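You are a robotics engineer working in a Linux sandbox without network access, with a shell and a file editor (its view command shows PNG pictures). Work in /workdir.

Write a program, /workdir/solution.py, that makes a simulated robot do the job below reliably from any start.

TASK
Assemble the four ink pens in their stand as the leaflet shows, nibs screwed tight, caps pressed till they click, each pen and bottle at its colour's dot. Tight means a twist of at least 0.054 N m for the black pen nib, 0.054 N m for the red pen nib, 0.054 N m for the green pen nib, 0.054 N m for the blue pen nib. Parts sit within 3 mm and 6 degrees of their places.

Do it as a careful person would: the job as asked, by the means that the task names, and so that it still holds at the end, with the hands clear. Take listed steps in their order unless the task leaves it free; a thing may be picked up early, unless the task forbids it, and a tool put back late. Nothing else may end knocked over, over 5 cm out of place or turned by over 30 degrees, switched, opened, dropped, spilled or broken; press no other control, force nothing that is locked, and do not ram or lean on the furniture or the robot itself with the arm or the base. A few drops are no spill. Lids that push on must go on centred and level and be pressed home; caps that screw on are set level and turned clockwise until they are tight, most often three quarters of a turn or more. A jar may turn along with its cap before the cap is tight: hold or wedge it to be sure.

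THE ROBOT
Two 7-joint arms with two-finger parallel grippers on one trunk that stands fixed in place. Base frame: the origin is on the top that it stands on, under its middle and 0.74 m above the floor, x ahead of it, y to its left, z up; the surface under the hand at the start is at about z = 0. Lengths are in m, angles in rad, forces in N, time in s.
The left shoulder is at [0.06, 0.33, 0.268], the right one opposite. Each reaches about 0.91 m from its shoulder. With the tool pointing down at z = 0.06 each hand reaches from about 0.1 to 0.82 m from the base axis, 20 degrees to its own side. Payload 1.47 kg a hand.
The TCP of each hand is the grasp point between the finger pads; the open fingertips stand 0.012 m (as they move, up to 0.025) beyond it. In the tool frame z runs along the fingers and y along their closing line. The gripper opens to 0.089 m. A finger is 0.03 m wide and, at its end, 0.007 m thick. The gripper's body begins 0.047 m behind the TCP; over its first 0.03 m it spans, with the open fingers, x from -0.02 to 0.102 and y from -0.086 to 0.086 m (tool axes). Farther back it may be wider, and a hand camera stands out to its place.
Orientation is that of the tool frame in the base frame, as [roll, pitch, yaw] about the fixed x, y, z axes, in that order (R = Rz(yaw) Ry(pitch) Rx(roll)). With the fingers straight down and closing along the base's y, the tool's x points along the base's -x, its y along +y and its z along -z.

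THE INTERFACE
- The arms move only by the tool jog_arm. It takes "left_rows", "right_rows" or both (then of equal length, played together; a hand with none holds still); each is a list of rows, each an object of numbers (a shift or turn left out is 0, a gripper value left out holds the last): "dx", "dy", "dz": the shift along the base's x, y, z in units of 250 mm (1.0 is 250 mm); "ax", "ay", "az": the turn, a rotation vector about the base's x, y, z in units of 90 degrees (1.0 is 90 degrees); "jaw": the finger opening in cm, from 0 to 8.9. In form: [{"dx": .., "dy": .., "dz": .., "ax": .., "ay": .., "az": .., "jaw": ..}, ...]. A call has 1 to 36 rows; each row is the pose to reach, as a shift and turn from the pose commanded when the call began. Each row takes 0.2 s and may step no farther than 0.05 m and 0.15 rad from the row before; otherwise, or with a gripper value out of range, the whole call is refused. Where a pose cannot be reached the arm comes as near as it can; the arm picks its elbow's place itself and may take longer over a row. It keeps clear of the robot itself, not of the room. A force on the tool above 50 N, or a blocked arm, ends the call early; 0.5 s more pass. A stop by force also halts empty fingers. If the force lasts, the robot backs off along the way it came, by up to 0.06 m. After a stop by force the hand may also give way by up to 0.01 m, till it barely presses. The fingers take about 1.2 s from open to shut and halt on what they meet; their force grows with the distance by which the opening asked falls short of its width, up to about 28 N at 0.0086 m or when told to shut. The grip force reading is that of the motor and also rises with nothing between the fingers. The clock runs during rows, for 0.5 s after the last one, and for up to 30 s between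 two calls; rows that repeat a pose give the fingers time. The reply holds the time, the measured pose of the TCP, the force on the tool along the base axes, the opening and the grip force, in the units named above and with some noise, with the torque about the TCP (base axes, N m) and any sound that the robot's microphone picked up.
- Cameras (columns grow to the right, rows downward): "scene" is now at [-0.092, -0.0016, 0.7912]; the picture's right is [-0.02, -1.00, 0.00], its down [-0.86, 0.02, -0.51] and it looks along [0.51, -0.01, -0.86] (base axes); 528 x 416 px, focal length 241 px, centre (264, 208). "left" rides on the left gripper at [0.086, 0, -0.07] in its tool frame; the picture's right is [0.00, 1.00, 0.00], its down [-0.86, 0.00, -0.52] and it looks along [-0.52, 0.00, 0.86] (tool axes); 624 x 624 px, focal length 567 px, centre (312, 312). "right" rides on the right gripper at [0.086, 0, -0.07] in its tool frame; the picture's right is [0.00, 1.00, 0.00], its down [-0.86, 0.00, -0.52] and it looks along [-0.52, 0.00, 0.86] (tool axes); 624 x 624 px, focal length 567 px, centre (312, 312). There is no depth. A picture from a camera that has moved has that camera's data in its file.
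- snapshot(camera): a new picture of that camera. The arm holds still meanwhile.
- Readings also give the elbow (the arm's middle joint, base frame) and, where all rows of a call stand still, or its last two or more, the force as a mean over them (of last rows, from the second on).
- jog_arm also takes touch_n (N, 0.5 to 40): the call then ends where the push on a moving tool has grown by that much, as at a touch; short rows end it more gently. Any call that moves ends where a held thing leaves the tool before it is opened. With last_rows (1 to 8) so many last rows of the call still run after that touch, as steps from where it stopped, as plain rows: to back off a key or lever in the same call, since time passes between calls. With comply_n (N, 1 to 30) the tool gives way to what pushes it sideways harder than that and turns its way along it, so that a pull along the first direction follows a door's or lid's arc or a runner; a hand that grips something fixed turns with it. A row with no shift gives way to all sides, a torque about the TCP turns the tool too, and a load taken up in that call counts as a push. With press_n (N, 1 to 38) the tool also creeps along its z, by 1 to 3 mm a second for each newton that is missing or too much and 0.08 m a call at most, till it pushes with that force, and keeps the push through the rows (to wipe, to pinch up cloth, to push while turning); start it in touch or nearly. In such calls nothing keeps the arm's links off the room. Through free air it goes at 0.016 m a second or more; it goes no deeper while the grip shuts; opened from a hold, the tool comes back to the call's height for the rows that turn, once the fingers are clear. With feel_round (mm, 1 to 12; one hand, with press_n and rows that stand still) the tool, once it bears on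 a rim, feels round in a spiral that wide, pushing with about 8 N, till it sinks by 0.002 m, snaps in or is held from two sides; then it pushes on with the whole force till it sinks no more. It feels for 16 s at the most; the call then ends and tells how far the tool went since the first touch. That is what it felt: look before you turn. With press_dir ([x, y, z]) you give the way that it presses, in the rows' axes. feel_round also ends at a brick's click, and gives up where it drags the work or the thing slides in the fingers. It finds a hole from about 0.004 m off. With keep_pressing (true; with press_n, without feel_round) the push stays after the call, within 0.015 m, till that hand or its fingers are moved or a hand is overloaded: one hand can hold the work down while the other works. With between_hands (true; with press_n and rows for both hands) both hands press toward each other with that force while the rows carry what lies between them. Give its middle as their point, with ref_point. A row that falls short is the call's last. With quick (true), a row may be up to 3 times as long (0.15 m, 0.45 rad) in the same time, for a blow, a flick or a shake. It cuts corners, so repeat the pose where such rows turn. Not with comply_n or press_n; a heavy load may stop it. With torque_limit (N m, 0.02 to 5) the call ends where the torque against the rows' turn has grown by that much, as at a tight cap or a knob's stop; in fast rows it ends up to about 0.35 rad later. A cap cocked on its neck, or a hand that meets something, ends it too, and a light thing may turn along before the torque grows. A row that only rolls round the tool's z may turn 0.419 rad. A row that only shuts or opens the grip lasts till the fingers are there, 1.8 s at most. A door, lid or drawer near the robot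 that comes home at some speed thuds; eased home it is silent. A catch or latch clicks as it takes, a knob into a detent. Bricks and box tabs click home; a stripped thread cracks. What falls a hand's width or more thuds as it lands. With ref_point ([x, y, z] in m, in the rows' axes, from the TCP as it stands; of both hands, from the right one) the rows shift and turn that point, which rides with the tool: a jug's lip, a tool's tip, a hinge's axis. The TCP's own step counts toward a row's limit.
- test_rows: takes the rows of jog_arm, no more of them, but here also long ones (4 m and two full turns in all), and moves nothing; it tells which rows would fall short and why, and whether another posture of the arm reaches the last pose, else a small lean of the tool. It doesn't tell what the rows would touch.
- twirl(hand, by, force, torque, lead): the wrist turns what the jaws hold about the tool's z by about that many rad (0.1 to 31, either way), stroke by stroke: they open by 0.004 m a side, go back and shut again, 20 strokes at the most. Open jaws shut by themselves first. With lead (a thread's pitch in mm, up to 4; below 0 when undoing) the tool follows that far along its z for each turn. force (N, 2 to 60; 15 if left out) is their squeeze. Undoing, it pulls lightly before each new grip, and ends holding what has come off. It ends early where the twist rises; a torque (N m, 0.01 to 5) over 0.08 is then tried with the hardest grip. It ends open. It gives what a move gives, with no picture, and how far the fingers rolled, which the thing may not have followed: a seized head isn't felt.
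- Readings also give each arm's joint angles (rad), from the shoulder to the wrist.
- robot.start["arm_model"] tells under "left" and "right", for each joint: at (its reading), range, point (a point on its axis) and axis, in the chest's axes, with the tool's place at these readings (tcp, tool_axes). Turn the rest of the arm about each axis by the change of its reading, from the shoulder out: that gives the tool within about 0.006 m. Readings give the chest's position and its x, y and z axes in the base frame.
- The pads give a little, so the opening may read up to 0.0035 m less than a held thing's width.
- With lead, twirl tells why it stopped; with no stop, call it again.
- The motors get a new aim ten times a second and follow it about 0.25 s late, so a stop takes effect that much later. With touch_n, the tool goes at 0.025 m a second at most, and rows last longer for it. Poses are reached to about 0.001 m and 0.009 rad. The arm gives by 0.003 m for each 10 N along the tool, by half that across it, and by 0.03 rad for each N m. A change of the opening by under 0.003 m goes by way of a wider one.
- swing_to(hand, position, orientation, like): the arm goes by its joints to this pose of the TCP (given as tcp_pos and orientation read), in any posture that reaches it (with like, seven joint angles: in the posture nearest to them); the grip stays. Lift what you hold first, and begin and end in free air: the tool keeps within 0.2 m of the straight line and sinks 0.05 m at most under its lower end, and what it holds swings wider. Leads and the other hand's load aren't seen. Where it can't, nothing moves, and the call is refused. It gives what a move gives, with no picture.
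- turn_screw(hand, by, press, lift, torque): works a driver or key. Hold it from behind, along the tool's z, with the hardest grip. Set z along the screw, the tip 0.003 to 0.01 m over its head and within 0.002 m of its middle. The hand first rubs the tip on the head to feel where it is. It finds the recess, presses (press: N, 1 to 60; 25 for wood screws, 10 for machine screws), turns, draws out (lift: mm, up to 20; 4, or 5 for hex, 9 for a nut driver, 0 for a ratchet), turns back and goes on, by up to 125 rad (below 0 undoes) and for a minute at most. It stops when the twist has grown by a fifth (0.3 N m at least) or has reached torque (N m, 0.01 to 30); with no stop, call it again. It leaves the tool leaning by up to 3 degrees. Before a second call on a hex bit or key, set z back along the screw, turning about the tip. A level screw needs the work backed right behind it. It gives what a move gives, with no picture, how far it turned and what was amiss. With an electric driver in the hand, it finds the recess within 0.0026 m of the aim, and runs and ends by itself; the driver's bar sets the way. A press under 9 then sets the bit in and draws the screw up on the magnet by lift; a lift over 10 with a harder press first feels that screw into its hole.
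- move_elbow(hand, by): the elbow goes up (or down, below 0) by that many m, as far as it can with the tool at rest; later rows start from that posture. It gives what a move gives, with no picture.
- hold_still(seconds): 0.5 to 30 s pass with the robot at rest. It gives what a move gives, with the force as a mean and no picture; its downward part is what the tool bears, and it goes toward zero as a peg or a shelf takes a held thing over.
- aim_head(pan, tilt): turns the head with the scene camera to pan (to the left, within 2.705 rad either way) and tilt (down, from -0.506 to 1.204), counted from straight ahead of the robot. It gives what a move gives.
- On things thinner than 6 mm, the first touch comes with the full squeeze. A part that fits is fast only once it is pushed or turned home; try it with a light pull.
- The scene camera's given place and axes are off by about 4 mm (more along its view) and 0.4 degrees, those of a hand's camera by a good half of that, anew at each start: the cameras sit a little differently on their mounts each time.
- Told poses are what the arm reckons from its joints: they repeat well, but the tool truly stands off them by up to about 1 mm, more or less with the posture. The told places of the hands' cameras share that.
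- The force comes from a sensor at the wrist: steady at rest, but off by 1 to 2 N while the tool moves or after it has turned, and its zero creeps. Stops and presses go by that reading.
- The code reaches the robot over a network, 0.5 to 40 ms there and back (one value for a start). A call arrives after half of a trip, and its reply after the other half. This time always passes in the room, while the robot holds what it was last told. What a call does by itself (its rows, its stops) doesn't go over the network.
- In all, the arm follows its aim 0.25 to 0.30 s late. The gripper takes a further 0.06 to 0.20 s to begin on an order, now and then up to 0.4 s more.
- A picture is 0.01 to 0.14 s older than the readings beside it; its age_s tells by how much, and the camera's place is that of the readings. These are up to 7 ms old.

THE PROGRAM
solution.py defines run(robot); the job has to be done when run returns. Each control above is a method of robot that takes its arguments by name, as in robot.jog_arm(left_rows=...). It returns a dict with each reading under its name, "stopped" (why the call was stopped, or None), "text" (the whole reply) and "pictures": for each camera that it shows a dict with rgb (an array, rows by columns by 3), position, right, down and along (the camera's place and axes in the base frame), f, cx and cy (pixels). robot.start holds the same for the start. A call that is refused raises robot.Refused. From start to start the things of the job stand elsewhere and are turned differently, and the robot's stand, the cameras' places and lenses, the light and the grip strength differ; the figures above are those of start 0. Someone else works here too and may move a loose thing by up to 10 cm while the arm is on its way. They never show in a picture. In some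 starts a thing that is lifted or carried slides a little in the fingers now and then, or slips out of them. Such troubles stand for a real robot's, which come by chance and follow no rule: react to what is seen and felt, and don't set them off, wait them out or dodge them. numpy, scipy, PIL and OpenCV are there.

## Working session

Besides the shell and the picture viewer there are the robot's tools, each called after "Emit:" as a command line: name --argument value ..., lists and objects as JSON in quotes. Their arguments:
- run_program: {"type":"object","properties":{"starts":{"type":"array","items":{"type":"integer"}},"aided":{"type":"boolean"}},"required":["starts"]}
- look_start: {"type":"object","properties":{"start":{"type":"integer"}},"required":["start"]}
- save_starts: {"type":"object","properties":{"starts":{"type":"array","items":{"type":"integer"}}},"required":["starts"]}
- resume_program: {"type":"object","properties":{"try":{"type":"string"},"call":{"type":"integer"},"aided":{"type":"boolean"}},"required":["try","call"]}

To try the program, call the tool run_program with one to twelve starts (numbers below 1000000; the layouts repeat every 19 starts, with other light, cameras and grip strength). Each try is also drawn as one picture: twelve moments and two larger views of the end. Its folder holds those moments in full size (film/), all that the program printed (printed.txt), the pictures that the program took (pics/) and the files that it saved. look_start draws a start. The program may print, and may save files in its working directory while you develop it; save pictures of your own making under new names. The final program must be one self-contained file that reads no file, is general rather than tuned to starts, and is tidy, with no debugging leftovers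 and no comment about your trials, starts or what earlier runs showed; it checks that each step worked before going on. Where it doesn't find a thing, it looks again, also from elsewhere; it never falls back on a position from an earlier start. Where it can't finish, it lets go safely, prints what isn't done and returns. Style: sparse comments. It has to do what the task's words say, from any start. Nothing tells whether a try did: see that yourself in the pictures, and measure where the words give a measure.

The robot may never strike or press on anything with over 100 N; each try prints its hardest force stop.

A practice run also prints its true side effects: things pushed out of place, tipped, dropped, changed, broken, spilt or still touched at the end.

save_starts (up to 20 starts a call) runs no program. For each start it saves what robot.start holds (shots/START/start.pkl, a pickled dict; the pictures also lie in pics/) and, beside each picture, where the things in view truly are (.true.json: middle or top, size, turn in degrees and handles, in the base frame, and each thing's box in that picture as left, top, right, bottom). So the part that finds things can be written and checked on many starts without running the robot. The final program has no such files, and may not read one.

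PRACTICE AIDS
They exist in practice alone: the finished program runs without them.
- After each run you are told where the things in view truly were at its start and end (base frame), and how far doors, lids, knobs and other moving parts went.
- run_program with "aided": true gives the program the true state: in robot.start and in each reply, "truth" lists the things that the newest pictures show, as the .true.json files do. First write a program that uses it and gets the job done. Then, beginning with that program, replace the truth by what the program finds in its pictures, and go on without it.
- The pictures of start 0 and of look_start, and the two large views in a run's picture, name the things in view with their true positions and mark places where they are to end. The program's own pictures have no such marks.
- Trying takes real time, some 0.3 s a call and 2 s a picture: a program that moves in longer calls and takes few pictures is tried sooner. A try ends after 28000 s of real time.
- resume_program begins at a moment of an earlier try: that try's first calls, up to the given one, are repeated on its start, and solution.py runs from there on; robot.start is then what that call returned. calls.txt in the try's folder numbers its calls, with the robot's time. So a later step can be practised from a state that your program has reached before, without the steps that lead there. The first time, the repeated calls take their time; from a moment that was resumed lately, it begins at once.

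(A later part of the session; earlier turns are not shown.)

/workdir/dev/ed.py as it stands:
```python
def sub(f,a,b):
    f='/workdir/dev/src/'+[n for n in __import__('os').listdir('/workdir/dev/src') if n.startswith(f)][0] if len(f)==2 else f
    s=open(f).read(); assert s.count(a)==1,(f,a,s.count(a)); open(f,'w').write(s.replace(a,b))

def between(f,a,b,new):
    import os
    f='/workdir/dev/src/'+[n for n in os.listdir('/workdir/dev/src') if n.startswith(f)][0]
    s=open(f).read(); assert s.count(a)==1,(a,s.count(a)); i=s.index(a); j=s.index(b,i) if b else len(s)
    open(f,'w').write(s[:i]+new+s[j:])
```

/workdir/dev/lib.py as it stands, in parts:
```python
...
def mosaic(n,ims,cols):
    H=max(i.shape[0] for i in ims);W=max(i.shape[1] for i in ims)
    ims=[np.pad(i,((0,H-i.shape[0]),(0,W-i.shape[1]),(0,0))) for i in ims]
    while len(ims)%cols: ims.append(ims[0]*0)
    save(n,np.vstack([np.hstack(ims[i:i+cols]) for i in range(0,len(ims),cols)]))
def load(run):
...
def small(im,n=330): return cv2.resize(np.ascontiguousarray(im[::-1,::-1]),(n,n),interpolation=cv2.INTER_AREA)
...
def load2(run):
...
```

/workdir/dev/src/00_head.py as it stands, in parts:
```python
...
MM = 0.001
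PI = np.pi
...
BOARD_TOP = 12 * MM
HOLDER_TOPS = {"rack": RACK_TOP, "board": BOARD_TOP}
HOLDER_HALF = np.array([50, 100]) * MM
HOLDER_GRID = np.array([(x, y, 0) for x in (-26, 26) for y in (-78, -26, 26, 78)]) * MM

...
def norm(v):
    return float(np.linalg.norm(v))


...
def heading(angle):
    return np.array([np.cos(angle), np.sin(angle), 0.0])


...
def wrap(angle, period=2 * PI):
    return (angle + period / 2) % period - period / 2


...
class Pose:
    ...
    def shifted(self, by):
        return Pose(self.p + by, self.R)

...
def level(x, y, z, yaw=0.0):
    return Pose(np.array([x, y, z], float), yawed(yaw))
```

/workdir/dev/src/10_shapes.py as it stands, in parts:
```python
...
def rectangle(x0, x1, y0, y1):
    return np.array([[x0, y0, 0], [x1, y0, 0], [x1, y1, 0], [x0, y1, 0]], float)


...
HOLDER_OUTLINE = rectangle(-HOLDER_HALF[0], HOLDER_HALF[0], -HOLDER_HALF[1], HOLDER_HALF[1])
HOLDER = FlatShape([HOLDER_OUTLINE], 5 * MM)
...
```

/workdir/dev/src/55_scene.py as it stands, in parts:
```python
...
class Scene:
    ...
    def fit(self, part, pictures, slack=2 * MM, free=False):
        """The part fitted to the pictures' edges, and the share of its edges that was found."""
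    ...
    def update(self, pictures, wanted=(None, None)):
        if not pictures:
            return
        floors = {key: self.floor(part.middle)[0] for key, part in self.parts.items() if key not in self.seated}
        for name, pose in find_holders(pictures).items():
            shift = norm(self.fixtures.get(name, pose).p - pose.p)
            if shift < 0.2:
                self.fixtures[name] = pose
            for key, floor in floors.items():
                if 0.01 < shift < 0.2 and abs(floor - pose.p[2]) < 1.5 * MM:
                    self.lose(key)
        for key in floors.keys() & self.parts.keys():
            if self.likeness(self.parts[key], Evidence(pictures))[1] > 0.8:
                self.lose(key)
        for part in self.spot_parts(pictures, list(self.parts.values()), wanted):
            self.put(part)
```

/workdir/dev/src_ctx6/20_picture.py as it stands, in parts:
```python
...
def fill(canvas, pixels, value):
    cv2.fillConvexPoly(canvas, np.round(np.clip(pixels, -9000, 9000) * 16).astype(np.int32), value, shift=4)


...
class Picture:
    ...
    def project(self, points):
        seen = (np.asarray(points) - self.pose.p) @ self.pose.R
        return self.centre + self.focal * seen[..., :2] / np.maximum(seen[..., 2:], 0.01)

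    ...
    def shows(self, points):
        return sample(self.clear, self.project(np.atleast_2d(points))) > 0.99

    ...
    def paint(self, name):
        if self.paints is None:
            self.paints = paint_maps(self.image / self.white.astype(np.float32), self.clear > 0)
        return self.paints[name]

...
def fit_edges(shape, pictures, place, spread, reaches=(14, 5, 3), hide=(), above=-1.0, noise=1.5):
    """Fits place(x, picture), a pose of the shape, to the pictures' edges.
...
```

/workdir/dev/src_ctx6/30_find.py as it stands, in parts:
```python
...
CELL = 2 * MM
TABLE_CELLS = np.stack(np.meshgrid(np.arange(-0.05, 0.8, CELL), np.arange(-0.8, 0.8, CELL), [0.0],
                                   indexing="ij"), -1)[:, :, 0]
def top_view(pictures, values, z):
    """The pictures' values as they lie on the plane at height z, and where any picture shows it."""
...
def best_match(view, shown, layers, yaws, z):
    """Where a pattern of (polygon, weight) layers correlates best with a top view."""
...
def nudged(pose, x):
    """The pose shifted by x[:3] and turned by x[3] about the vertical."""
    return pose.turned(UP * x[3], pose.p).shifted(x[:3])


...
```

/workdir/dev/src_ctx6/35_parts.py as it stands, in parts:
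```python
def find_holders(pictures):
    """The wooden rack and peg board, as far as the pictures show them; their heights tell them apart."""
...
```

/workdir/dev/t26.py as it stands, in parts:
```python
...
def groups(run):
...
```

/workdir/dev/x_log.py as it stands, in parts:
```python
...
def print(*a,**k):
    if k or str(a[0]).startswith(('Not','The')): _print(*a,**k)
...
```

```bash
cd /workdir/dev; cat src/35_parts.py | sed -n 1,60p; grep -n "def find_holders" -A32 src/*.py; cat > /tmp/q.py <<'E'
from lib import *
D,E,get=load2('026_start19')
last=None
for n,e in E.items():
    if e['scene'] and 'board' in e['scene']['fix']:
        b=Pose(*e['scene']['fix']['board']); s=(tuple(np.round(b.p*1000)),round(np.degrees(b.yaw)))
        if s!=last: print(n,s,[ (np.round(np.array(t['centre'])*1000),t['yaw']) for t in e['truth'] if 'board' in t['name']]); last=s
E
PYTHONPATH=. python3 /tmp/q.py
```

```text
def find_holders(pictures):
    """The wooden rack and peg board, as far as the pictures show them; their heights tell them apart."""
    found = {}
    woods = (picture.paint("wood") / np.float32(255) for picture in pictures)
    layers = [(rectangle(-62, 62, -112, 112) * MM, -1.5), (HOLDER_OUTLINE, 1)]
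    view, shown = top_view(pictures, woods, BOARD_TOP)
    while len(found) < 2 and (view > 0.5).sum() * CELL ** 2 > 0.006:
        near = cv2.dilate(cv2.erode((view > 0.5).astype(np.uint8), np.ones((9, 9))), np.ones((41, 41))) > 0
        score, guess = best_match(view, shown & near, layers, np.radians(np.arange(0, 180, 3)), BOARD_TOP)
        if score < 0.35:
            break
        fits = []
        for name, top in HOLDER_TOPS.items():
            start = level(*guess.p[:2], top, guess.yaw)
            x, support = fit_edges(HOLDER, pictures, lambda x, _: nudged(start, x), [0.008, 0.008, 0.0005, 0.04],
                                   (24, 10, 4, 3))
            fits.append((support, name, nudged(start, x)))
        support, name, pose = max(fits, key=lambda fit: fit[0])
        corners = np.any([picture.shows(pose(HOLDER_OUTLINE)) for picture in pictures], 0)
        if support > 0.45 and corners.sum() >= 2:
            found.setdefault(name, pose)
        fill(view, (guess(1.2 * HOLDER_OUTLINE) - TABLE_CELLS[0, 0])[:, 1::-1] / CELL, 0)
    return found


def climb(merit, starts, spread, rounds=5, count=60):
    """A random search round the best of the starts, narrowing by rounds. Returns the best row and its merit."""
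    random = np.random.default_rng(0)
    rows = np.atleast_2d(starts)
    for round_ in range(rounds + 1):
        merits = merit(rows)
        rows = rows[np.argsort(-merits)[:5]]
        if round_ < rounds:
            tries = rows[random.integers(len(rows), size=count)]
            rows = np.vstack([rows, tries + random.normal(size=tries.shape) * spread * 0.65 ** round_])
    return rows[0], float(merits.max())


def find_leaflet(pictures):
    shares, ys = np.array([0.04, 0.2, 0.45, 0.7, 0.95]), np.linspace(-0.2, 0.2, 9)
    inside = np.array([(0.139 * s, y, 0.265 * s) for s in shares for y in ys])
    outside = np.array([(-0.012, y, 0) for y in ys] + [(0.139 * s, y, 0.265 * s) for s in shares for y in (-0.222, 0.222)])

    def merit(rows):
        frames = Rotation.from_rotvec(rows[:, 2:] * UP).as_matrix()
        total = 0
        for points, sign in ((inside, 1), (outside, -1)):
            spots = points @ frames.transpose(0, 2, 1) + (rows * [1, 1, 0])[:, None]
            for picture, white in zip(pictures, whites):
                total = total + sign * sample(white, picture.project(spots)).sum(1)
        return total

    whites = [cv2.morphologyEx(picture.paint("white"), cv2.MORPH_CLOSE, np.ones((15, 15))) for picture in pictures]
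    whites = [(white / np.float32(255) - 0.6) * picture.clear for white, picture in zip(whites, pictures)]
    grid = itertools.product(np.arange(0.3, 0.7, 0.02), np.arange(-0.4, 0.4, 0.04), np.arange(-0.8, 0.81, 0.1))
    (x, y, yaw), score = climb(merit, list(grid), [0.012, 0.03, 0.06], 7, 100)
    return level(x, y, 0, yaw) if score > 12 else None


def probes(rings, feet, axes, eye):
src/35_parts.py:1:def find_holders(pictures):
src/35_parts.py-2-    """The wooden rack and peg board, as far as the pictures show them; their heights tell them apart."""
src/35_parts.py-3-    found = {}
src/35_parts.py-4-    woods = (picture.paint("wood") / np.float32(255) for picture in pictures)
src/35_parts.py-5-    layers = [(rectangle(-62, 62, -112, 112) * MM, -1.5), (HOLDER_OUTLINE, 1)]
src/35_parts.py-6-    view, shown = top_view(pictures, woods, BOARD_TOP)
src/35_parts.py-7-    while len(found) < 2 and (view > 0.5).sum() * CELL ** 2 > 0.006:
src/35_parts.py-8-        near = cv2.dilate(cv2.erode((view > 0.5).astype(np.uint8), np.ones((9, 9))), np.ones((41, 41))) > 0
src/35_parts.py-9-        score, guess = best_match(view, shown & near, layers, np.radians(np.arange(0, 180, 3)), BOARD_TOP)
src/35_parts.py-10-        if score < 0.35:
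src/35_parts.py-11-            break
src/35_parts.py-12-        fits = []
src/35_parts.py-13-        for name, top in HOLDER_TOPS.items():
src/35_parts.py-14-            start = level(*guess.p[:2], top, guess.yaw)
src/35_parts.py-15-            x, support = fit_edges(HOLDER, pictures, lambda x, _: nudged(start, x), [0.008, 0.008, 0.0005, 0.04],
src/35_parts.py-16-                                   (24, 10, 4, 3))
src/35_parts.py-17-            fits.append((support, name, nudged(start, x)))
src/35_parts.py-18-        support, name, pose = max(fits, key=lambda fit: fit[0])
src/35_parts.py-19-        corners = np.any([picture.shows(pose(HOLDER_OUTLINE)) for picture in pictures], 0)
src/35_parts.py-20-        if support > 0.45 and corners.sum() >= 2:
src/35_parts.py-21-            found.setdefault(name, pose)
src/35_parts.py-22-        fill(view, (guess(1.2 * HOLDER_OUTLINE) - TABLE_CELLS[0, 0])[:, 1::-1] / CELL, 0)
src/35_parts.py-23-    return found
src/35_parts.py-24-
src/35_parts.py-25-
src/35_parts.py-26-def climb(merit, starts, spread, rounds=5, count=60):
src/35_parts.py-27-    """A random search round the best of the starts, narrowing by rounds. Returns the best row and its merit."""
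src/35_parts.py-28-    random = np.random.default_rng(0)
src/35_parts.py-29-    rows = np.atleast_2d(starts)
src/35_parts.py-30-    for round_ in range(rounds + 1):
src/35_parts.py-31-        merits = merit(rows)
src/35_parts.py-32-        rows = rows[np.argsort(-merits)[:5]]
src/35_parts.py-33-        if round_ < rounds:Traceback (most recent call last):
  File "/tmp/q.py", line 1, in <module>
    from lib import *
  File "/workdir/dev/lib.py", line 3, in <module>
    for _f in sorted(glob.glob('/workdir/dev/src/[0-9]*.py')): exec(compile(open(_f).read(),_f,'exec'))
                                                               ~~~~^^^^^^^^^^^^^^^^^^^^^^^^^^^^^^^^^^^^
  File "/workdir/dev/src/00_head.py", line 8, in <module>
    import cv2
ModuleNotFoundError: No module named 'cv2'
```

```bash
cd /workdir/dev; cat src/60_hands.py
```

```text
# ---------------------------------------------------------------- moving and looking

CALIBRATION_VIEWS = ((1.0, 0.85, 0.23), (1.2, 0.15, 0.24), (2.7, 0.54, 0.2), (4.1, 0.3, 0.3), (4.2, 0.62, 0.2))
SURVEY_VIEWS = ((1.0, 0.7, 0.34), (1.6, 0.2, 0.45), (2.2, 0.7, 0.34))
CLOSE_VIEWS = ((1.0, 0.7, 0.25), (2.4, 0.4, 0.25), (3.8, 0.6, 0.25))
WALL_BEHIND_STAND, WALL_RIGHT_OF_STAND = 0.51, 0.72


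class Worker:
    """The two arms at the table. One works at a time while the other waits aside."""

    def __init__(self, robot):
        self.link = Link(robot)
        self.arms = [Arm(self.link, "left"), Arm(self.link, "right")]
        self.scene = None
        self.barred = []
        self.waiting_skins = {arm: self.waiting_skin(arm) for arm in self.arms}
        self.examined = None
        self.random = np.random.default_rng(0)
        posts = [arm.chain.shoulder * [1, 1, 0] for arm in self.arms] + [HEAD_POST]
        self.body = np.vstack([circle(np.interp(z, [0.08, 0.1, 0.2], [0.071, 0.062, 0.055]), z, 32) + post
                               for post in posts for z in np.arange(0, 0.32, 0.012)])

    def other(self, arm):
        return self.arms[arm is self.arms[0]]

    def waiting_line(self, arm):
        """How far to its own side the arm waits."""
        return max(0.36, 0.47 + arm.sense * self.scene.stand.p[1]) if self.scene else 0.42

    def waiting_pose(self, arm):
        return tool_pose([0.33, arm.sense * self.waiting_line(arm), 0.33], arm.sense * 1.9)

    def waiting_skin(self, arm):
        return arm_skin(arm.chain, arm.chain.posture(self.waiting_pose(arm)))

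    def nearest_arms(self, point):
        """The arms that can work at this point without coming near the other one, the nearer first."""
        near, far = sorted(self.arms, key=lambda arm: abs(point[1] - arm.chain.shoulder[1]))
        shared = near.sense * point[1] < self.waiting_line(near) - 0.25 and norm((point - near.chain.shoulder)[:2]) > 0.22
        return [near, far] if shared else [near]

    def obstacles(self, *but):
        return np.vstack([self.body, self.scene.obstacles(*but)]) if self.scene else self.body

    def wall_gap(self, chain, joints):
        """How far the arm stays from the walls of the corner that the table stands in."""
        if not self.scene:
            return np.inf
        x, y, _ = self.scene.stand.inverse()(outposts(chain, joints)).T
        return min(WALL_BEHIND_STAND - x.max(), WALL_RIGHT_OF_STAND + y.min()) - LINK_RADIUS

    def effort(self, arm, tool, obstacles):
        """How awkward this pose is for the arm; infinite if it is out of reach or too near to something."""
        if any(arm is which and norm((tool.p - pose.p)[:2]) < 3 * MM and norm(tool.R - pose.R) < 0.2
               for which, pose in self.barred):
            return np.inf
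        joints, neighbour = arm.chain.posture(tool), self.waiting_skins[self.other(arm)]
        if joints is None:
            return np.inf
        gap = min(link_clearance(arm.chain, joints, np.vstack([obstacles, neighbour])),
                  clearance(tool, BODY_BOXES, neighbour, 0.04), self.wall_gap(arm.chain, joints) - 0.01)
        trespass = 2 * ramp(norm((tool.p - self.other(arm).chain.shoulder)[:2]), 0.28, 0.18)
        return strain(arm.chain, joints) + float(ramp(gap, 0.04, 0.01) + trespass) if gap > 0.01 else np.inf

    def travel(self, arm, goal, jaw=None):
        """Goes up, across and down. An empty hand swings by its joints, while a part is carried slowly."""
        def check(reply, pose):
            if reply["stopped"]:
                raise Trouble(f"the {arm.side} arm was stopped: {reply['stopped']}")
            if norm(arm.pose.p - pose.p) > 0.01:
                raise OutOfReach(f"the {arm.side} arm fell short")

        obstacles = np.vstack([self.obstacles(), arm_skin(self.other(arm).chain, self.other(arm).joints)])
        poses, angles = zip(*route(arm, goal, obstacles, self.wall_gap, jaw or arm.opening))
        if poses[0].p[2] > arm.aim.p[2] + MM or jaw and abs(jaw - arm.opening) > 2 * MM:
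            check(arm.move(poses[0], 0.03, jaw=jaw), poses[0])
        legs = int(np.abs(angles[-1] - angles[0])[:6].max() / (0.8 if arm.held else 1.5)) + 1
        for leg in np.array_split(np.arange(1, len(poses)), legs):
            end = leg[-1]
            if arm.held:
                check(arm.follow(in_steps([arm.aim, *poses[leg[0]:end + 1]])), poses[end])
            if not arm.held or np.abs(arm.joints - angles[end]).max() > 0.25:
                check(arm.swing(poses[end], angles[end]), poses[end])
                if np.abs(arm.joints - angles[end])[[1, 3, 4, 5]].max() > 0.15: note("  POSTURE", arm.joints, angles[end])
        if poses[-1].p[2] > goal.p[2] + MM:
            check(arm.move(goal, 0.03), goal)

    def park(self, arm):
        if not arm.parked:
            self.travel(arm, self.waiting_pose(arm), WIDE_OPEN)
            arm.parked = True

    def go(self, arm, goal, jaw=None, then=None):
        """Takes the arm to the goal, and makes sure that it could go on from there to a further pose."""
        self.park(self.other(arm))
        arm.parked = False
        try:
            self.travel(arm, goal, jaw)
            if then and not arm.reaches(straight(goal, then)):
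                raise OutOfReach(f"the {arm.side} arm cannot get down there")
        except Trouble as reason:
            note("  BARRED", reason, goal.p * 1000, goal.axis)
            self.barred.append((arm, goal))
            raise

    def within_reach(self, action, *arguments):
        """Repeats an action while it picks poses that turn out to be beyond the arm; those are then avoided."""
        for _ in range(8):
            with contextlib.suppress(OutOfReach):
                return action(*arguments)
        return action(*arguments)

    def view(self, arm, target, turned, slant, distance):
        """A picture of the target as near to the wished-for view as the arm can take it, in a list of one or none."""
        azimuth, obstacles, boxes = bearing(target - arm.chain.shoulder), self.obstacles(), hand_boxes(WIDE_OPEN)
        pens = [pen for pen in self.scene.pens if norm((pen.middle - target)[:2]) > 0.02] if self.scene else []
        for (slant, distance), more in itertools.product(((slant, distance), (slant, distance + 0.07), (0.85, 0.3)),
                                                         (0, 0.4, -0.4, 0.8, 1.4, 2.2, 3.0)):
            tool = view_pose(target, azimuth + arm.sense * (turned + more), slant, distance)
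            if (lowest(tool, boxes) > 0.08 and clearance(tool, boxes, obstacles) > 0.025
                    and not hidden(tool(CAMERA_AT), target + circle(8 * MM, 0, 4), pens).any()
                    and self.effort(arm, tool, obstacles) < 1):
                with contextlib.suppress(OutOfReach):
                    self.go(arm, tool, WIDE_OPEN)
                    return [arm.look()]
        note("no view", arm.side, target, turned)
        return []

    def views(self, arm, target, wishes, more=0.0):
        return [picture for turned, *rest in wishes for picture in self.view(arm, target, turned + more, *rest)]

    def find_bearings(self):
        """Finds the stand and the leaflet, and calibrates both hand cameras on the stand."""
        for x, y in ((0.31, -0.02), (0.31, 0.15), (0.31, -0.2), (0.42, 0.0), (0.22, 0.0)):
            pictures = self.view(self.arms[y < -0.1], np.array([x, y, 0.03]), 0.95, 0.2, 0.46)
            stand = pictures and find_stand(pictures[0])
            if stand:
                break
        else:
            raise Trouble("the stand is not in sight")
        self.scene = scene = Scene(level(*stand.p[:2], STAND_TOP, stand.yaw))
        self.waiting_skins = {arm: self.waiting_skin(arm) for arm in self.arms}
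        self.arms[1].parked = False
        pictures += self.look_behind_stand(self.arms[0])
        scene.place_leaflet(pictures)
        for arm in self.arms:
            self.calibrate(arm)
            own = [picture for picture in pictures if picture.side == arm.side]
            for picture in own:
                picture.correct(arm)
            pictures += self.views(arm, scene.stand([0.02, 0.32 * arm.sense, 0]), SURVEY_VIEWS)
            if not own:
                pictures += self.look_behind_stand(arm)
        scene.place_leaflet(pictures)
        scene.update(pictures)

    def look_behind_stand(self, arm):
        return [picture for y, turned in ((0.1, 1.0), (-0.1, 0.8))
                for picture in self.view(arm, self.scene.stand([0.12, y * arm.sense, 0]), turned, 0.5, 0.45)]

    def calibrate(self, arm):
        scene, pictures = self.scene, []
        for more in (0.0, 0.5, -0.3):
            pictures += self.views(arm, scene.stand([-0.01, 0, 0]), CALIBRATION_VIEWS, more)
            mount, stand, support = calibrate(pictures, scene.stand)
            note("cal", arm.side, mount.p * 1000, turn_vector(mount.R) * 1000, stand.p * 1000, stand.yaw, support, len(pictures))
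            if support > 0.7 and len(pictures) > 3:
                break
        else:
            raise Trouble(f"the {arm.side} camera does not show the stand clearly")
        if not self.other(arm).calibrated:
            scene.fixtures["stand"] = level(*stand.p[:2], STAND_TOP, stand.yaw)
        arm.mount, arm.offset, arm.calibrated = mount, scene.stand.p - stand.p, True
        for picture in pictures:
            picture.correct(arm)
        arm.white = white_balance(pictures, scene.stand)
        for picture in pictures:
            picture.correct(arm)
        scene.places = read_dots(pictures, scene.stand)

    def look_at(self, target, wishes, more=0.0):
        pictures = []
        for arm in self.nearest_arms(target):
            if len(pictures) < 2:
                pictures += self.views(arm, target, wishes, more)
        return pictures

    def examine(self, key):
        """Looks at the part from close by, and tells whether it is really there."""
        self.scene.lose(key)
        self.scene.update(self.look_at(self.scene.lost[key].middle, CLOSE_VIEWS, self.random.uniform(0, 0.8)), key)
        self.examined = self.scene.parts.get(key)
        return key in self.scene.parts

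    def search(self, key, near):
        """Looks round the table, first near this point, until the part is seen."""
        spots = self.scene.stand([(x, y, 0) for x in (-0.12, 0.12) for y in (-0.46, -0.23, 0, 0.23, 0.46)])
        spots = sorted(spots, key=lambda spot: norm(spot - near))
        for spot, more in [(near, 0.0), (near, 2.8)] + [(spot, self.random.uniform(0, 3)) for spot in spots]:
            self.scene.update(self.look_at(spot * [1, 1, 0] + 0.02 * UP, SURVEY_VIEWS, more), key)
            if key in self.scene.parts and self.examine(key):
                return
        raise Stuck("it is nowhere in sight")
```

```bash
cd /workdir/dev; cat > t50.py <<'E'
# holder pose history against the truth in the given runs
from lib import *
for r in sorted(sum([glob.glob(f'/workdir/runs/{a}*') for a in sys.argv[1:]],[])):
  if not glob.glob(r+'/data.pkl'): continue
  D=pickle.load(open(r+'/data.pkl','rb'));o=[]
  for nm in ('board','rack'):
    last=None;tr=None
    for e in D['pics']:
        t=[t for t in e['truth'] or [] if nm in t['name']]
        tr=t[0] if t else tr
        if e['scene'] and nm in e['scene']['fix'] and tr:
            b=Pose(*e['scene']['fix'][nm]); s=(round(norm((b.p-tr['centre'])[:2])*1000),round(np.degrees(wrap(b.yaw-np.radians(tr['yaw']+90),PI))))
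            if s!=last and (s[0]>3 or abs(s[1])>2 or (last and (last[0]>3 or abs(last[1])>2))): o.append(f"{nm} {e['n']}:{s}")
            last=s
  if o: print(r.split('/')[-1],*o)
E
python3 t50.py 026 025 023 021 019
```

```text
(no output)
```

```bash
cd /workdir/dev; cat > q.py <<'E'
from lib import *
D=pickle.load(open('/workdir/runs/026_start19/data.pkl','rb'))
print({t['name'] for e in D['pics'] for t in e['truth'] or []})
last=None
for e in D['pics']:
    if e['scene'] and 'board' in e['scene']['fix']:
        b=Pose(*e['scene']['fix']['board']); s=(tuple(np.round(b.p*1000).tolist()),round(np.degrees(b.yaw)))
        if s!=last: print(e['n'],s); last=s
E
python3 q.py
```

```text
{'black pen cap', 'green pen nib', 'red pen cap', 'red pen nib', 'leaflet', 'blue pen barrel', 'black ink cartridge', 'barrel holder', 'blue pen nib', 'black pen barrel', 'nib holder', 'red ink cartridge', 'blue ink cartridge', 'sepia ink bottle', 'blue pen cap', 'green pen cap', 'green ink cartridge', 'pen cleaner bottle', 'black pen nib', 'red pen barrel', 'green pen barrel'}
51 ((420.0, -289.0, 12.0), 82)
339 ((372.0, -282.0, 12.0), 82)
```

```bash
cd /workdir/dev; sed -i "s/if nm in t\['name'\]/if {'board':'nib holder','rack':'barrel holder'}[nm]==t['name']/" t50.py; python3 t50.py 026 025 023 021 019 | cut -c1-260
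```

```text
019_start10 board 53:(1, 90) board 133:(0, -90) board 264:(1, 90) board 290:(0, 90) board 303:(0, -90) board 326:(1, -90) board 333:(1, 90) board 339:(0, 90) board 346:(1, 90) board 663:(11, 90) board 669:(0, 90) board 675:(1, 90) rack 53:(1, 90) rack 194:(1, 
019_start14 board 52:(0, -90) board 400:(2, -90) board 408:(0, -90) board 423:(1, -90) board 446:(25, -90) board 454:(4, 90) board 469:(1, -90) board 477:(36, -90) board 492:(1, -90) board 501:(0, -90) board 563:(2, -90) board 624:(1, -90) board 630:(0, -90) b
019_start16 board 52:(1, 90) board 325:(0, 90) board 333:(7, 90) board 372:(0, 90) board 404:(1, 90) board 491:(0, 90) board 499:(1, 90) board 514:(0, 90) board 522:(8, 90) board 537:(0, 90) board 545:(1, 90) board 584:(2, 90) board 591:(52, 90) board 599:(1, 
019_start4 board 52:(1, 90) board 149:(1, -90) board 159:(13, 90) board 395:(1, 90) board 439:(1, -90) board 463:(1, 90) board 487:(2, -90) board 501:(2, 90) board 526:(1, -90) board 551:(0, 90) board 567:(2, 90) board 576:(1, 90) board 586:(2, 90) board 592:(
019_start5 board 52:(1, 89) board 285:(1, 90) board 293:(8, 89) board 360:(1, 90) board 376:(1, 89) board 411:(71, -1) board 417:(61, 89) board 456:(0, 89) board 520:(1, 90) board 557:(1, 89) rack 52:(1, 90) rack 135:(0, 90) rack 165:(1, 90) rack 411:(43, -33)
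021_start11 board 53:(1, -90) board 314:(2, -90) board 322:(9, -90) rack 53:(2, -90) rack 102:(1, -90)
021_start18 board 50:(1, 90) rack 50:(1, 90) rack 210:(0, 90) rack 216:(1, 90) rack 224:(27, 90)
021_start3 board 53:(1, 90) rack 53:(0, -90)
021_start5 board 51:(1, 90) rack 51:(0, 90)
021_start6 board 52:(0, -90) board 316:(1, -90) board 416:(13, -90) rack 52:(0, -90)
021_start7 board 122:(1, 90) rack 52:(1, 90)
021_start9 board 52:(1, -90) rack 52:(0, -90)
023_start1 board 52:(1, -90) board 553:(0, -90) board 561:(1, -90) rack 52:(1, -89) rack 119:(21, -89) rack 167:(2, -89) rack 192:(1, -89)
023_start10 board 53:(1, 90) board 363:(1, -90) board 406:(1, 90) board 412:(1, -90) board 424:(1, 90) board 442:(0, -90) board 448:(12, -90) board 454:(1, 90) board 474:(13, 90) board 484:(1, 90) board 490:(1, -90) board 502:(1, 90) board 526:(1, -89) board 5
023_start12 board 52:(1, 90) board 223:(2, 90) board 414:(1, 90) board 590:(2, 90) board 620:(1, 90) rack 52:(1, 90) rack 87:(1, -90) rack 140:(0, -90) rack 161:(1, -90) rack 253:(0, -90) rack 282:(1, -90) rack 342:(0, -90) rack 350:(1, 90) rack 444:(1, -90)
023_start14 board 52:(0, -90) board 227:(2, 90) board 279:(2, -90) board 517:(1, -90) board 585:(0, -90) board 636:(1, -90) board 666:(0, -90) board 674:(12, -90) board 730:(1, -90) board 738:(0, -90) rack 52:(0, 90) rack 69:(1, 90) rack 77:(0, 90) rack 115:(1
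023_start16 board 52:(1, 90) rack 52:(1, 90)
023_start18 board 50:(1, 90) board 471:(3, 90) board 480:(1, -90) board 519:(1, 90) board 557:(0, 90) board 593:(1, 90) board 601:(0, 90) board 645:(1, 90) rack 50:(1, 90) rack 124:(14, 90) rack 144:(8, 90) rack 152:(19, 90) rack 172:(11, 90) rack 180:(2, 90) 
023_start4 board 52:(1, 90) board 445:(1, -90) board 512:(1, 90) board 550:(10, 90) board 573:(1, 90) rack 52:(1, -90) rack 262:(2, -90) rack 292:(1, -90) rack 757:(2, -90)
023_start9 board 53:(1, -90) board 77:(1, -89) board 167:(0, -89) board 289:(14, 76) board 370:(0, -90) board 562:(1, -90) board 624:(0, -90) board 667:(1, -90) board 675:(0, -90) board 754:(1, -90) board 762:(20, -90) board 782:(2, -90) board 840:(1, -90) boa
025_start0 board 87:(0, 90) board 425:(2, 89) board 456:(0, 90) board 462:(1, 90) board 678:(43, 90) board 735:(0, 90) board 760:(10, 90) board 788:(1, 90) board 796:(0, 90) board 878:(2, 89) board 898:(1, 89) board 904:(0, 90) rack 52:(0, 89) rack 91:(1, 89) 
025_start10 board 53:(1, 90) board 97:(1, -90) board 443:(1, 90) board 564:(21, 90) board 585:(1, 90) board 593:(6, 90) board 622:(1, 90) board 650:(6, 90) board 714:(1, 90) board 744:(17, 90) rack 53:(1, -90) rack 127:(0, -90) rack 186:(1, -90) rack 242:(2, -
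025_start11 board 53:(1, -90) board 412:(41, -90) board 449:(16, 90) board 476:(1, -90) rack 53:(2, 90)
025_start14 board 52:(0, -90) board 77:(3, -90) board 149:(1, -90) board 377:(0, -90) board 422:(1, -90) board 430:(0, -90) board 475:(1, -90) board 562:(0, -90) board 619:(1, -90) board 720:(1, 90) rack 52:(0, 90) rack 77:(1, 90)
025_start16 board 52:(1, 90) board 558:(2, 90) board 567:(9, 90) board 573:(1, 90) board 642:(0, 90) board 650:(1, 90) board 755:(0, 90) rack 52:(1, 90) rack 109:(1, -90) rack 151:(1, 90) rack 180:(31, 90) rack 229:(1, 90) rack 286:(16, 90) rack 310:(1, 90) ra
025_start17 board 51:(1, 90) board 468:(2, -90) board 550:(2, 90) board 558:(1, 90) board 612:(2, 90) board 620:(1, 90) board 802:(1, -90)
025_start18 board 50:(1, 90) board 139:(29, 90) board 264:(5, -89) board 297:(2, 90) board 493:(1, 90) board 513:(2, 90) board 602:(1, 90) board 623:(2, 90) board 699:(28, 90) rack 50:(1, 90) rack 96:(1, -90) rack 167:(2, 90) rack 175:(1, 90) rack 272:(37, -90
025_start4 board 52:(2, 90) board 277:(1, 90) board 332:(21, -90) board 403:(1, 90) board 478:(1, -90) board 697:(1, 90) board 737:(13, 90) rack 52:(1, -90)
025_start8 board 52:(0, -90) board 496:(5, -90) board 563:(1, -90) board 592:(0, -90) board 600:(1, -90) board 687:(11, -90) board 798:(1, -90) board 806:(5, -90) rack 52:(1, 90) rack 134:(2, 90) rack 142:(1, 90) rack 198:(2, 90) rack 206:(1, 90) rack 263:(16,
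026_start19 board 87:(1, 90) board 339:(49, 90) rack 51:(1, 89) rack 143:(2, 89) rack 206:(1, 89)
026_start20 board 53:(1, 90) board 380:(3, 90) rack 53:(1, -90)
026_start23 board 52:(1, 90) board 399:(11, 82) rack 52:(2, -90) rack 202:(1, -90)
026_start29 board 52:(1, -90) board 242:(1, 90) board 373:(1, -90) board 413:(2, -90) board 442:(12, -90) rack 52:(1, 90)
026_start31 board 53:(0, -90) board 134:(1, -90) rack 53:(0, -90)
026_start33 board 52:(0, -90) board 269:(0, 90) rack 52:(0, 90)
026_start35 board 53:(1, -90) rack 53:(0, 90) rack 63:(1, 90)
026_start36 board 50:(0, 90) board 221:(8, 90) rack 50:(0, -90)
```

```bash
cd /workdir/dev; cat t26.py; grep -n "def fit_edges" -B1 -A52 src/20_picture.py; grep -n "HOLDER" src/10_shapes.py
```

```text
# replays every search/examine triple of the given runs and compares with truth
from lib import *
from t17 import name
import lib,re
def groups(run):
    D,E,get=load2(run); ns=sorted(E); key=None; G=[]
    adv=[(int(l.split()[0]),tuple(re.search(r'\((\w+) (\w+)\)',l).groups())) for l in open(glob.glob(f'/workdir/runs/{run}')[0]+'/log.txt') if 'ADVANCE' in l]
    cur=[]
    for n in ns:
        if n<=adv[0][0] or E[n]['opening']<0.08: cur=[]; continue
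        if cur and E[cur[0]]['side']!=E[n]['side']: cur=[]
        cur.append(n)
        if len(cur)==3: G.append(([k for m,k in adv if m<cur[0]][-1],cur)); cur=[]
    return G,get
def judge(key,P):
    S=P[0].scene; S.lose(key); t0=time.time(); S.update(P,key); dt=time.time()-t0
    T=[t for p in P for t in p.truth if t['name']==name(key)]; f=S.parts.get(key)
    vis=T and sum(p.shows(T[0]['centre'])[0] for p in P)
    if not f: return ('MISS%d'%vis if vis else '-'),dt
    if not T or norm(f.middle-T[0]['centre'])>0.006: return 'FALSE',dt
    return ('ok' if abs(np.degrees(np.arccos(np.clip(f.pose.axis[2],-1,1)))-T[0]['tilt'])<10 else 'TILT'),dt
if __name__=='__main__':
  for run in sys.argv[2:]:
    G,get=groups(run); seen={}
    for key,ns in G:
        if sys.argv[1] in (key[0],'all') and len(seen.setdefault(key,[]))<3: r,dt=judge(key,[get(n) for n in ns]); seen[key].append(f'{r}'+(f'@{ns[0]}' if r not in('ok','-') else '')+(f'({dt:.0f}s)' if dt>8 else ''))
    print(run,'; '.join(f"{k[1][:3]}-{k[0][:3]} {' '.join(v)}" for k,v in seen.items()))
112-
113:def fit_edges(shape, pictures, place, spread, reaches=(14, 5, 3), hide=(), above=-1.0, noise=1.5):
114-    """Fits place(x, picture), a pose of the shape, to the pictures' edges.
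115-
116-    x starts at zero and is expected within `spread`. Returns x and the share of the edges that was found.
117-    """
118-    spread = np.asarray(spread, float)
119-    x = np.zeros(len(spread))
120-    random = np.random.default_rng(0)
121-    support = 0.0
122-    for reach in reaches:
123-        slopes, profiles = [], []
124-        for picture in pictures:
125-            pose = place(x * spread, picture)
126-            points, normals = shape.edges(picture, pose)
127-            spots = pose(points)
128-            shown = picture.shows(spots) & ~hidden(picture.pose.p, spots, hide) & (spots[:, 2] > above)
129-            if shown.sum() < 6:
130-                continue
131-            points, normals = points[shown], normals[shown]
132-            pixels = picture.project(pose(points))
133-            moved = [picture.project(place((x + step) * spread, picture)(points)) for step in 1e-3 * np.eye(len(x))]
134-            slopes.append(((np.array(moved) - pixels) * normals).sum(-1).T / 1e-3)
135-            profiles.append(edge_profiles(picture, pixels, normals, reach))
136-        if not slopes:
137-            return x * spread, 0.0
138-        slopes, profiles = np.vstack(slopes), np.vstack(profiles)
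139-        step = coarse_step(slopes, profiles, reach, x, random) if reach > 6 else np.zeros(len(x))
140-        for width in (2.0, 1.5, 1.0, 0.7, 0.7):
141-            found, weights = nearest_peaks(profiles, reach, slopes @ step, 1.5 * width)
142-            trust = weights / (1 + ((found - slopes @ step) / width) ** 2) ** 2 / noise ** 2
143-            weighted = slopes.T * trust
144-            step = np.linalg.solve(weighted @ slopes + np.eye(len(x)), weighted @ found - x)
145-        x = x + step
146-        support = float(np.mean(ramp(weights, 0, 0.4) * (np.abs(found - slopes @ step) < 1.5)))
147-    return x * spread, support
148-
149-
150-def coarse_step(slopes, profiles, reach, x, random):
151-    """A random search, narrowing by rounds, for the step that puts most edge points on edges."""
152-    strength = ramp(profiles, 0.03, 0.25) * profiles / np.maximum(maximum_filter1d(profiles, 13, axis=1), 1e-6)
153-    rows = np.arange(len(slopes))
154-    sizes, ways = np.linalg.eigh(slopes.T @ slopes / len(slopes))
155-    steps = np.zeros((1, len(x)))
156-    for scatter, blur in ((reach / 2, reach / 3), (reach / 4, reach / 5), (reach / 8, 2.0), (0.7, 1.2)):
157-        smooth = np.pad(gaussian_filter1d(strength, blur, axis=1), ((0, 0), (1, 1)))
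158-        widths = np.minimum(scatter / np.sqrt(len(x) * np.maximum(sizes, 1e-9)), 2.4 * scatter / reach)
159-        tries = steps[random.integers(len(steps), size=150 * len(x))]
160-        steps = np.vstack([steps, tries + random.normal(size=tries.shape) * widths @ ways.T])
161-        columns = np.clip(np.round(2 * (steps @ slopes.T + reach)) + 1, 0, smooth.shape[1] - 1).astype(int)
162-        merit = smooth[rows, columns].mean(1) - 0.003 * ((steps + x) ** 2).sum(1)
163-        steps = steps[np.argsort(-merit)[:12]]
164-    return steps[0]
165-
91:HOLDER_OUTLINE = rectangle(-HOLDER_HALF[0], HOLDER_HALF[0], -HOLDER_HALF[1], HOLDER_HALF[1])
92:HOLDER = FlatShape([HOLDER_OUTLINE], 5 * MM)
94:OUTLINES = {"stand": STAND_OUTLINE, "rack": HOLDER_OUTLINE, "board": HOLDER_OUTLINE}
```

```bash
cd /workdir/dev; cp -r src src_ctx7; cat > t51.py <<'E'
# holder refits in replayed triples: support of the true pose against that of the new find
from t26 import *
NM={'board':'nib holder','rack':'barrel holder'}
def sup(pose,P): return fit_edges(HOLDER,P,lambda x,_:nudged(pose,x),[0.001,0.001,0.0005,0.005],(5,3))[1]
rows=[]
for run in sys.argv[1:]:
    G,get=groups(run)
    for key,ns in G[:14]:
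        P=[get(n) for n in ns]; F=find_holders(P)
        for nm,pose in F.items():
            T=[t for p in P for t in p.truth if t['name']==NM[nm]]
            if not T: print(run,ns[0],nm,'no truth',pose.p, sup(pose,P)); continue
            t=T[0]; tp=level(*t['centre'][:2],HOLDER_TOPS[nm],np.radians(t['yaw']))
            e=norm(pose.p-tp.p)*1000; sh=np.any([p.shows(tp(HOLDER.points)) for p in P],0).mean()
            sh2=np.any([p.shows(pose(HOLDER.points)) for p in P],0).mean()
            a,b=sup(tp,P),sup(pose,P); c=max(sup(tp.shifted(tp.R@[0,s,0]),P) for s in (.02,-.02))
            rows.append((e,a,b,c,sh))
            if e>3: print(run,ns[0],nm,'err %.0f true %.2f new %.2f slid %.2f shown %.2f %.2f'%(e,a,b,c,sh,sh2))
R=np.array(rows); g=R[R[:,0]<=3]; print(len(R),len(g)); print(np.percentile(np.c_[g,g[:,2]-g[:,3]],[0,5,25,50,75,100],axis=0))
E
(python3 t51.py 026_start19 026_start23 026_start29 026_start36 025_start0 025_start10 025_start11 > o1.txt 2>&1 &  python3 t51.py 025_start18 025_start16 025_start4 023_start18 023_start9 021_start18 021_start6 > o2.txt 2>&1; wait); cat o1.txt o2.txt
```

```text
026_start19 331 board no truth [ 0.37 -0.28  0.01] 0.5091350674629211
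026_start23 391 board err 11 true 1.00 new 0.50 slid 0.61 shown 0.49 0.55
026_start29 434 board err 12 true 0.97 new 0.61 slid 0.63 shown 0.97 0.99
026_start36 213 board no truth [ 0.33 -0.19  0.01] 0.806952714920044
025_start0 87 rack no truth [0.3  0.31 0.03] 0.9406318068504333
025_start0 203 rack no truth [0.3  0.31 0.03] 0.959851086139679
025_start0 209 rack no truth [0.31 0.3  0.03] 0.6648238897323608
025_start0 232 rack no truth [0.3  0.31 0.03] 1.0
025_start0 273 rack no truth [0.31 0.3  0.03] 0.7462447285652161
025_start0 279 rack no truth [0.3  0.31 0.03] 0.9549509882926941
025_start0 285 rack no truth [0.3  0.31 0.03] 0.9327688813209534
025_start0 304 rack no truth [0.3  0.31 0.03] 0.9677647352218628
025_start0 310 rack no truth [0.3  0.31 0.03] 0.9018405079841614
025_start0 316 rack no truth [0.3  0.31 0.03] 0.9819721579551697
025_start10 85 rack err 625 true 0.00 new 0.58 slid 0.00 shown 0.00 1.00
025_start10 180 rack no truth [0.3  0.25 0.03] 0.8260297179222107
025_start10 186 rack no truth [0.3  0.25 0.03] 0.8796191215515137
025_start10 204 rack no truth [0.3  0.25 0.03] 0.8598484992980957
025_start10 210 rack no truth [0.3  0.25 0.03] 0.8192541003227234
025_start10 236 rack no truth [0.3  0.25 0.02] 0.9521737098693848
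025_start10 279 board err 637 true 0.00 new 0.71 slid 0.00 shown 0.00 0.49
025_start11 105 board no truth [ 0.32 -0.5   0.01] 0.921294629573822
025_start11 210 rack err 637 true 0.99 new 0.82 slid 0.75 shown 0.51 0.55
025_start11 406 board err 41 true 0.95 new 0.46 slid 0.51 shown 0.62 0.73
21 15
[[0.87 0.72 0.72 0.44 0.61 0.11]
 [0.89 0.81 0.81 0.49 0.65 0.15]
 [0.96 0.9  0.89 0.55 0.8  0.27]
 [1.4  0.95 0.95 0.63 1.   0.33]
 [2.17 0.97 0.96 0.66 1.   0.37]
 [2.81 1.   1.   0.73 1.   0.45]]
025_start18 133 board no truth [ 0.32 -0.57  0.01] 0.7910825610160828
025_start18 258 board no truth [ 0.32 -0.59  0.01] 0.8409090638160706
025_start18 264 rack err 37 true 0.98 new 0.66 slid 0.70 shown 0.52 0.75
025_start18 327 rack err 18 true 0.91 new 0.64 slid 0.58 shown 1.00 1.00
025_start16 103 rack no truth [0.26 0.37 0.03] 0.8885356187820435
025_start16 109 board err 657 true 0.00 new 0.67 slid 0.00 shown 0.00 0.56
025_start16 174 rack err 31 true 0.99 new 0.55 slid 0.51 shown 0.49 0.58
025_start16 223 rack no truth [0.26 0.37 0.03] 0.9643815755844116
025_start16 229 rack no truth [0.26 0.37 0.03] 0.8697291612625122
025_start16 272 rack no truth [0.26 0.37 0.03] 0.9427000880241394
025_start16 278 rack no truth [0.25 0.37 0.03] 0.6952740550041199
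025_start16 304 rack no truth [0.26 0.37 0.03] 0.9891253709793091
025_start16 310 rack no truth [0.25 0.37 0.03] 0.6665831208229065
025_start4 231 rack no truth [0.23 0.24 0.03] 0.9764120578765869
025_start4 237 rack no truth [0.23 0.24 0.03] 0.9789915680885315
025_start4 267 board no truth [ 0.22 -0.37  0.01] 0.7143155932426453
025_start4 273 board no truth [ 0.22 -0.39  0.01] 0.8992481231689453
025_start4 326 board no truth [ 0.22 -0.37  0.01] 0.6959832906723022
023_start18 80 rack no truth [0.23 0.06 0.03] 0.8794053792953491
023_start18 86 rack no truth [0.23 0.06 0.03] 0.8740004897117615
023_start18 110 rack no truth [0.23 0.06 0.03] 0.9922480583190918
023_start18 116 rack err 14 true 0.98 new 0.58 slid 0.48 shown 0.60 0.65
023_start18 138 rack err 8 true 0.98 new 0.72 slid 0.55 shown 0.64 0.66
023_start18 144 rack err 19 true 0.98 new 0.52 slid 0.53 shown 0.60 0.65
023_start18 166 rack err 11 true 1.00 new 0.66 slid 0.43 shown 0.57 0.59
023_start9 67 board no truth [ 0.32 -0.5   0.01] 0.9529477953910828
023_start9 73 board no truth [ 0.32 -0.5   0.01] 0.9825499057769775
023_start9 189 rack err 656 true 0.00 new 0.77 slid 0.00 shown 0.00 0.69
023_start9 279 board err 19 true 0.79 new 0.63 slid 0.65 shown 0.86 0.90
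023_start9 348 board err 17 true 0.91 new 0.72 slid 0.64 shown 0.82 0.89
023_start9 354 board no truth [ 0.32 -0.48  0.01] 0.6488601565361023
023_start9 387 rack err 655 true 0.00 new 0.78 slid 0.00 shown 0.00 0.68
023_start9 407 rack err 657 true 0.00 new 0.77 slid 0.00 shown 0.00 0.72
021_start18 216 rack err 27 true 0.96 new 0.54 slid 0.52 shown 0.62 0.70
021_start6 408 board err 13 true 0.97 new 0.67 slid 0.68 shown 0.69 0.73
48 33
[[0.45 0.83 0.82 0.45 0.5  0.17]
 [0.48 0.85 0.85 0.54 0.63 0.2 ]
 [0.66 0.92 0.91 0.58 0.77 0.29]
 [0.98 0.96 0.95 0.6  1.   0.34]
 [1.25 0.97 0.98 0.65 1.   0.36]
 [1.9  1.   1.   0.76 1.   0.44]]
```

```bash
cd /workdir/dev; cat > e.py <<'E'
from ed import *
between('35','def find_holders','def climb','''def fit_holder(pictures, start, slack, reaches):
    x, support = fit_edges(HOLDER, pictures, lambda x, _: nudged(start, x), [slack, slack, 0.5 * MM, 5 * slack], reaches)
    corners = np.any([picture.shows(nudged(start, x)(HOLDER_OUTLINE)) for picture in pictures], 0)
    return support * (corners.sum() >= 2), nudged(start, x)


def wooden_blocks(pictures):
    """Rough poses of what looks like a holder."""
    woods = (picture.paint("wood") / np.float32(255) for picture in pictures)
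    layers = [(rectangle(-62, 62, -112, 112) * MM, -1.5), (HOLDER_OUTLINE, 1)]
    view, shown = top_view(pictures, woods, BOARD_TOP)
    while (view > 0.5).sum() * CELL ** 2 > 0.006:
        near = cv2.dilate(cv2.erode((view > 0.5).astype(np.uint8), np.ones((9, 9))), np.ones((41, 41))) > 0
        score, guess = best_match(view, shown & near, layers, np.radians(np.arange(0, 180, 3)), BOARD_TOP)
        if score < 0.35:
            return
        yield guess
        fill(view, (guess(1.2 * HOLDER_OUTLINE) - TABLE_CELLS[0, 0])[:, 1::-1] / CELL, 0)


def find_holders(pictures, known):
    """The rack and the peg board, unless their known places fit about as well. Their heights tell them apart."""
    found = {}
    for guess in itertools.islice(wooden_blocks(pictures), 4):
        near = [name for name in HOLDER_TOPS if name in known and norm(known[name].p - guess.p) < 0.2]
        best = max([0.45] + [fit_holder(pictures, known[name], MM, (5, 3))[0] + 0.1 for name in near]), None, None
        for aside, name in itertools.product(HOLDER_STEPS, set(near or HOLDER_TOPS.keys() - known.keys()) - found.keys()):
            if best[0] < 0.85 or not aside.any():
                start = level(*guess(aside)[:2], HOLDER_TOPS[name], guess.yaw)
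                best = max(best, (*fit_holder(pictures, start, 8 * MM, (24, 10, 4, 3)), name), key=lambda fit: fit[0])
        if best[1]:
            found[best[2]] = best[1]
    return found


''')
sub('00','''HOLDER_GRID =''','''HOLDER_STEPS = np.array([(0, y, 0) for y in (0, 20, -20, 45, -45)] + [(20, 0, 0), (-20, 0, 0)]) * MM
HOLDER_GRID =''')
sub('55','''        for name, pose in find_holders(pictures).items():
            shift = norm(self.fixtures.get(name, pose).p - pose.p)
            if shift < 0.2:
                self.fixtures[name] = pose
            for key, floor in floors.items():
                if 0.01 < shift < 0.2 and abs(floor - pose.p[2]) < 1.5 * MM:
''','''        for name, pose in find_holders(pictures, self.fixtures).items():
            moved = norm(self.fixtures.get(name, pose).p - pose.p) > 0.01
            self.fixtures[name] = pose
            for key, floor in floors.items():
                if moved and abs(floor - pose.p[2]) < 1.5 * MM:
''')
E
python3 e.py; sed -n 1,45p src/35_parts.py | tail -12; cat > t51.py <<'E'
# holder refits in replayed triples, with the known place right, moved or missing
from t26 import *
NM={'board':'nib holder','rack':'barrel holder'}
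rng=np.random.default_rng(1); res={m:[] for m in('same','moved','none')}; ts=[]
for run in sys.argv[1:]:
    G,get=groups(run); D,E,_=load2(run)
    for key,ns in G[:12]:
        P=[get(n) for n in ns]; TP={}
        for nm in NM:
            c=[(abs(n-ns[1]),t) for n,e in E.items() for t in e['truth'] or [] if t['name']==NM[nm]]
            if c: t=min(c,key=lambda x:x[0])[1]; TP[nm]=level(*t['centre'][:2],HOLDER_TOPS[nm],np.radians(t['yaw']))
        sh={nm:np.any([p.shows(tp(HOLDER.points)) for p in P],0).mean() for nm,tp in TP.items()}
        for mode in res:
            K={} if mode=='none' else {nm:tp.shifted(heading(rng.uniform(0,7))*rng.uniform(.02,.1)*(mode=='moved')) for nm,tp in TP.items()}
            t0=time.time(); F=find_holders(P,K); ts.append(time.time()-t0)
            for nm,tp in TP.items():
                q=F.get(nm,K.get(nm)); e=norm(q.p-tp.p)*1000 if q else -1
                if nm in F or sh[nm]>.45:
                    res[mode].append(e)
                    if not 0<=e<4: print(run,ns[0],mode,nm,'err %.0f shown %.2f'%(e,sh[nm]),'found' if nm in F else 'kept')
for m,v in res.items(): v=np.array(v); print(m,len(v),((v>=0)&(v<4)).sum())
print('time',np.mean(ts),max(ts))
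E
(python3 t51.py 026_start19 026_start23 026_start29 026_start36 025_start0 025_start10 025_start11 > o1.txt 2>&1 &  python3 t51.py 025_start18 025_start16 025_start4 023_start18 023_start9 021_start18 021_start6 > o2.txt 2>&1; wait); cat o1.txt o2.txt
```

```text
def climb(merit, starts, spread, rounds=5, count=60):
    """A random search round the best of the starts, narrowing by rounds. Returns the best row and its merit."""
    random = np.random.default_rng(0)
    rows = np.atleast_2d(starts)
    for round_ in range(rounds + 1):
        merits = merit(rows)
        rows = rows[np.argsort(-merits)[:5]]
        if round_ < rounds:
            tries = rows[random.integers(len(rows), size=count)]
            rows = np.vstack([rows, tries + random.normal(size=tries.shape) * spread * 0.65 ** round_])
026_start23 391 moved board err 8 shown 0.49 found
026_start23 391 none board err 8 shown 0.49 found
026_start29 361 moved board err 97 shown 0.53 kept
026_start29 361 none board err -1 shown 0.53 kept
026_start29 434 moved board err 12 shown 0.97 found
026_start29 434 none board err 12 shown 0.97 found
026_start36 213 moved board err 8 shown 0.70 found
026_start36 213 none board err 8 shown 0.70 found
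025_start0 123 moved board err 80 shown 0.36 found
025_start0 123 none board err 80 shown 0.36 found
025_start10 273 same board err 27 shown 0.53 found
025_start10 273 moved board err 27 shown 0.53 found
025_start10 273 none board err 27 shown 0.53 found
025_start10 279 none board err 637 shown 0.00 found
025_start11 105 same rack err 23 shown 0.31 found
025_start11 105 moved rack err 23 shown 0.31 found
025_start11 105 none rack err 23 shown 0.31 found
025_start11 210 moved rack err 24 shown 0.51 kept
025_start11 210 none rack err -1 shown 0.51 kept
025_start11 364 moved board err 73 shown 0.48 kept
025_start11 364 none board err -1 shown 0.48 kept
025_start11 386 moved board err 96 shown 0.45 kept
025_start11 386 none board err -1 shown 0.45 kept
same 41 39
moved 42 32
none 43 32
time 0.25777133954625553 0.6137547492980957
025_start18 133 same board err 4 shown 0.58 found
025_start18 133 moved board err 4 shown 0.58 found
025_start18 133 none board err 4 shown 0.58 found
025_start18 258 moved board err 5 shown 1.00 found
025_start18 258 none board err 5 shown 1.00 found
023_start9 167 moved board err 23 shown 0.51 kept
023_start9 167 none board err -1 shown 0.51 kept
023_start9 279 moved board err 14 shown 0.86 found
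023_start9 279 none board err 14 shown 0.86 found
023_start9 285 none rack err 648 shown 0.11 found
same 59 58
moved 60 56
none 61 56
time 0.23973138382037482 0.6341550350189209
```

```bash
cd /workdir/dev; sed -i 's/set(near or HOLDER_TOPS.keys() - known.keys()) - found.keys()):/sorted(names - found.keys())):/; s/^        best = max(\[0.45\]/        names = set(near) or HOLDER_TOPS.keys() - known.keys()\n&/' src/35_parts.py; cat > q.py <<'E'
from t26 import *
ims=[]
for run,n0 in (('026_start29',434),('026_start29',361),('025_start0',123),('025_start10',273)):
    G,get=groups(run); ns=[ns for k,ns in G if ns[0]==n0][0]; P=[get(n) for n in ns]
    g=list(wooden_blocks(P)); F=find_holders(P,{})
    for p in P:
        im=(p.image*0.6+0.4*p.paint('wood')[...,None]*np.array([1,1,0])).astype(np.uint8).copy()
        for c,ps in (((255,0,0),g),((0,255,255),F.values())):
            for q in ps: cv2.polylines(im,[np.clip(p.project(q(HOLDER_OUTLINE)),-3000,3000).astype(np.int32)],True,c,2)
        ims.append(small(im,250))
mosaic('a',ims,6)
E
python3 q.py
```

```text
(no output)
```

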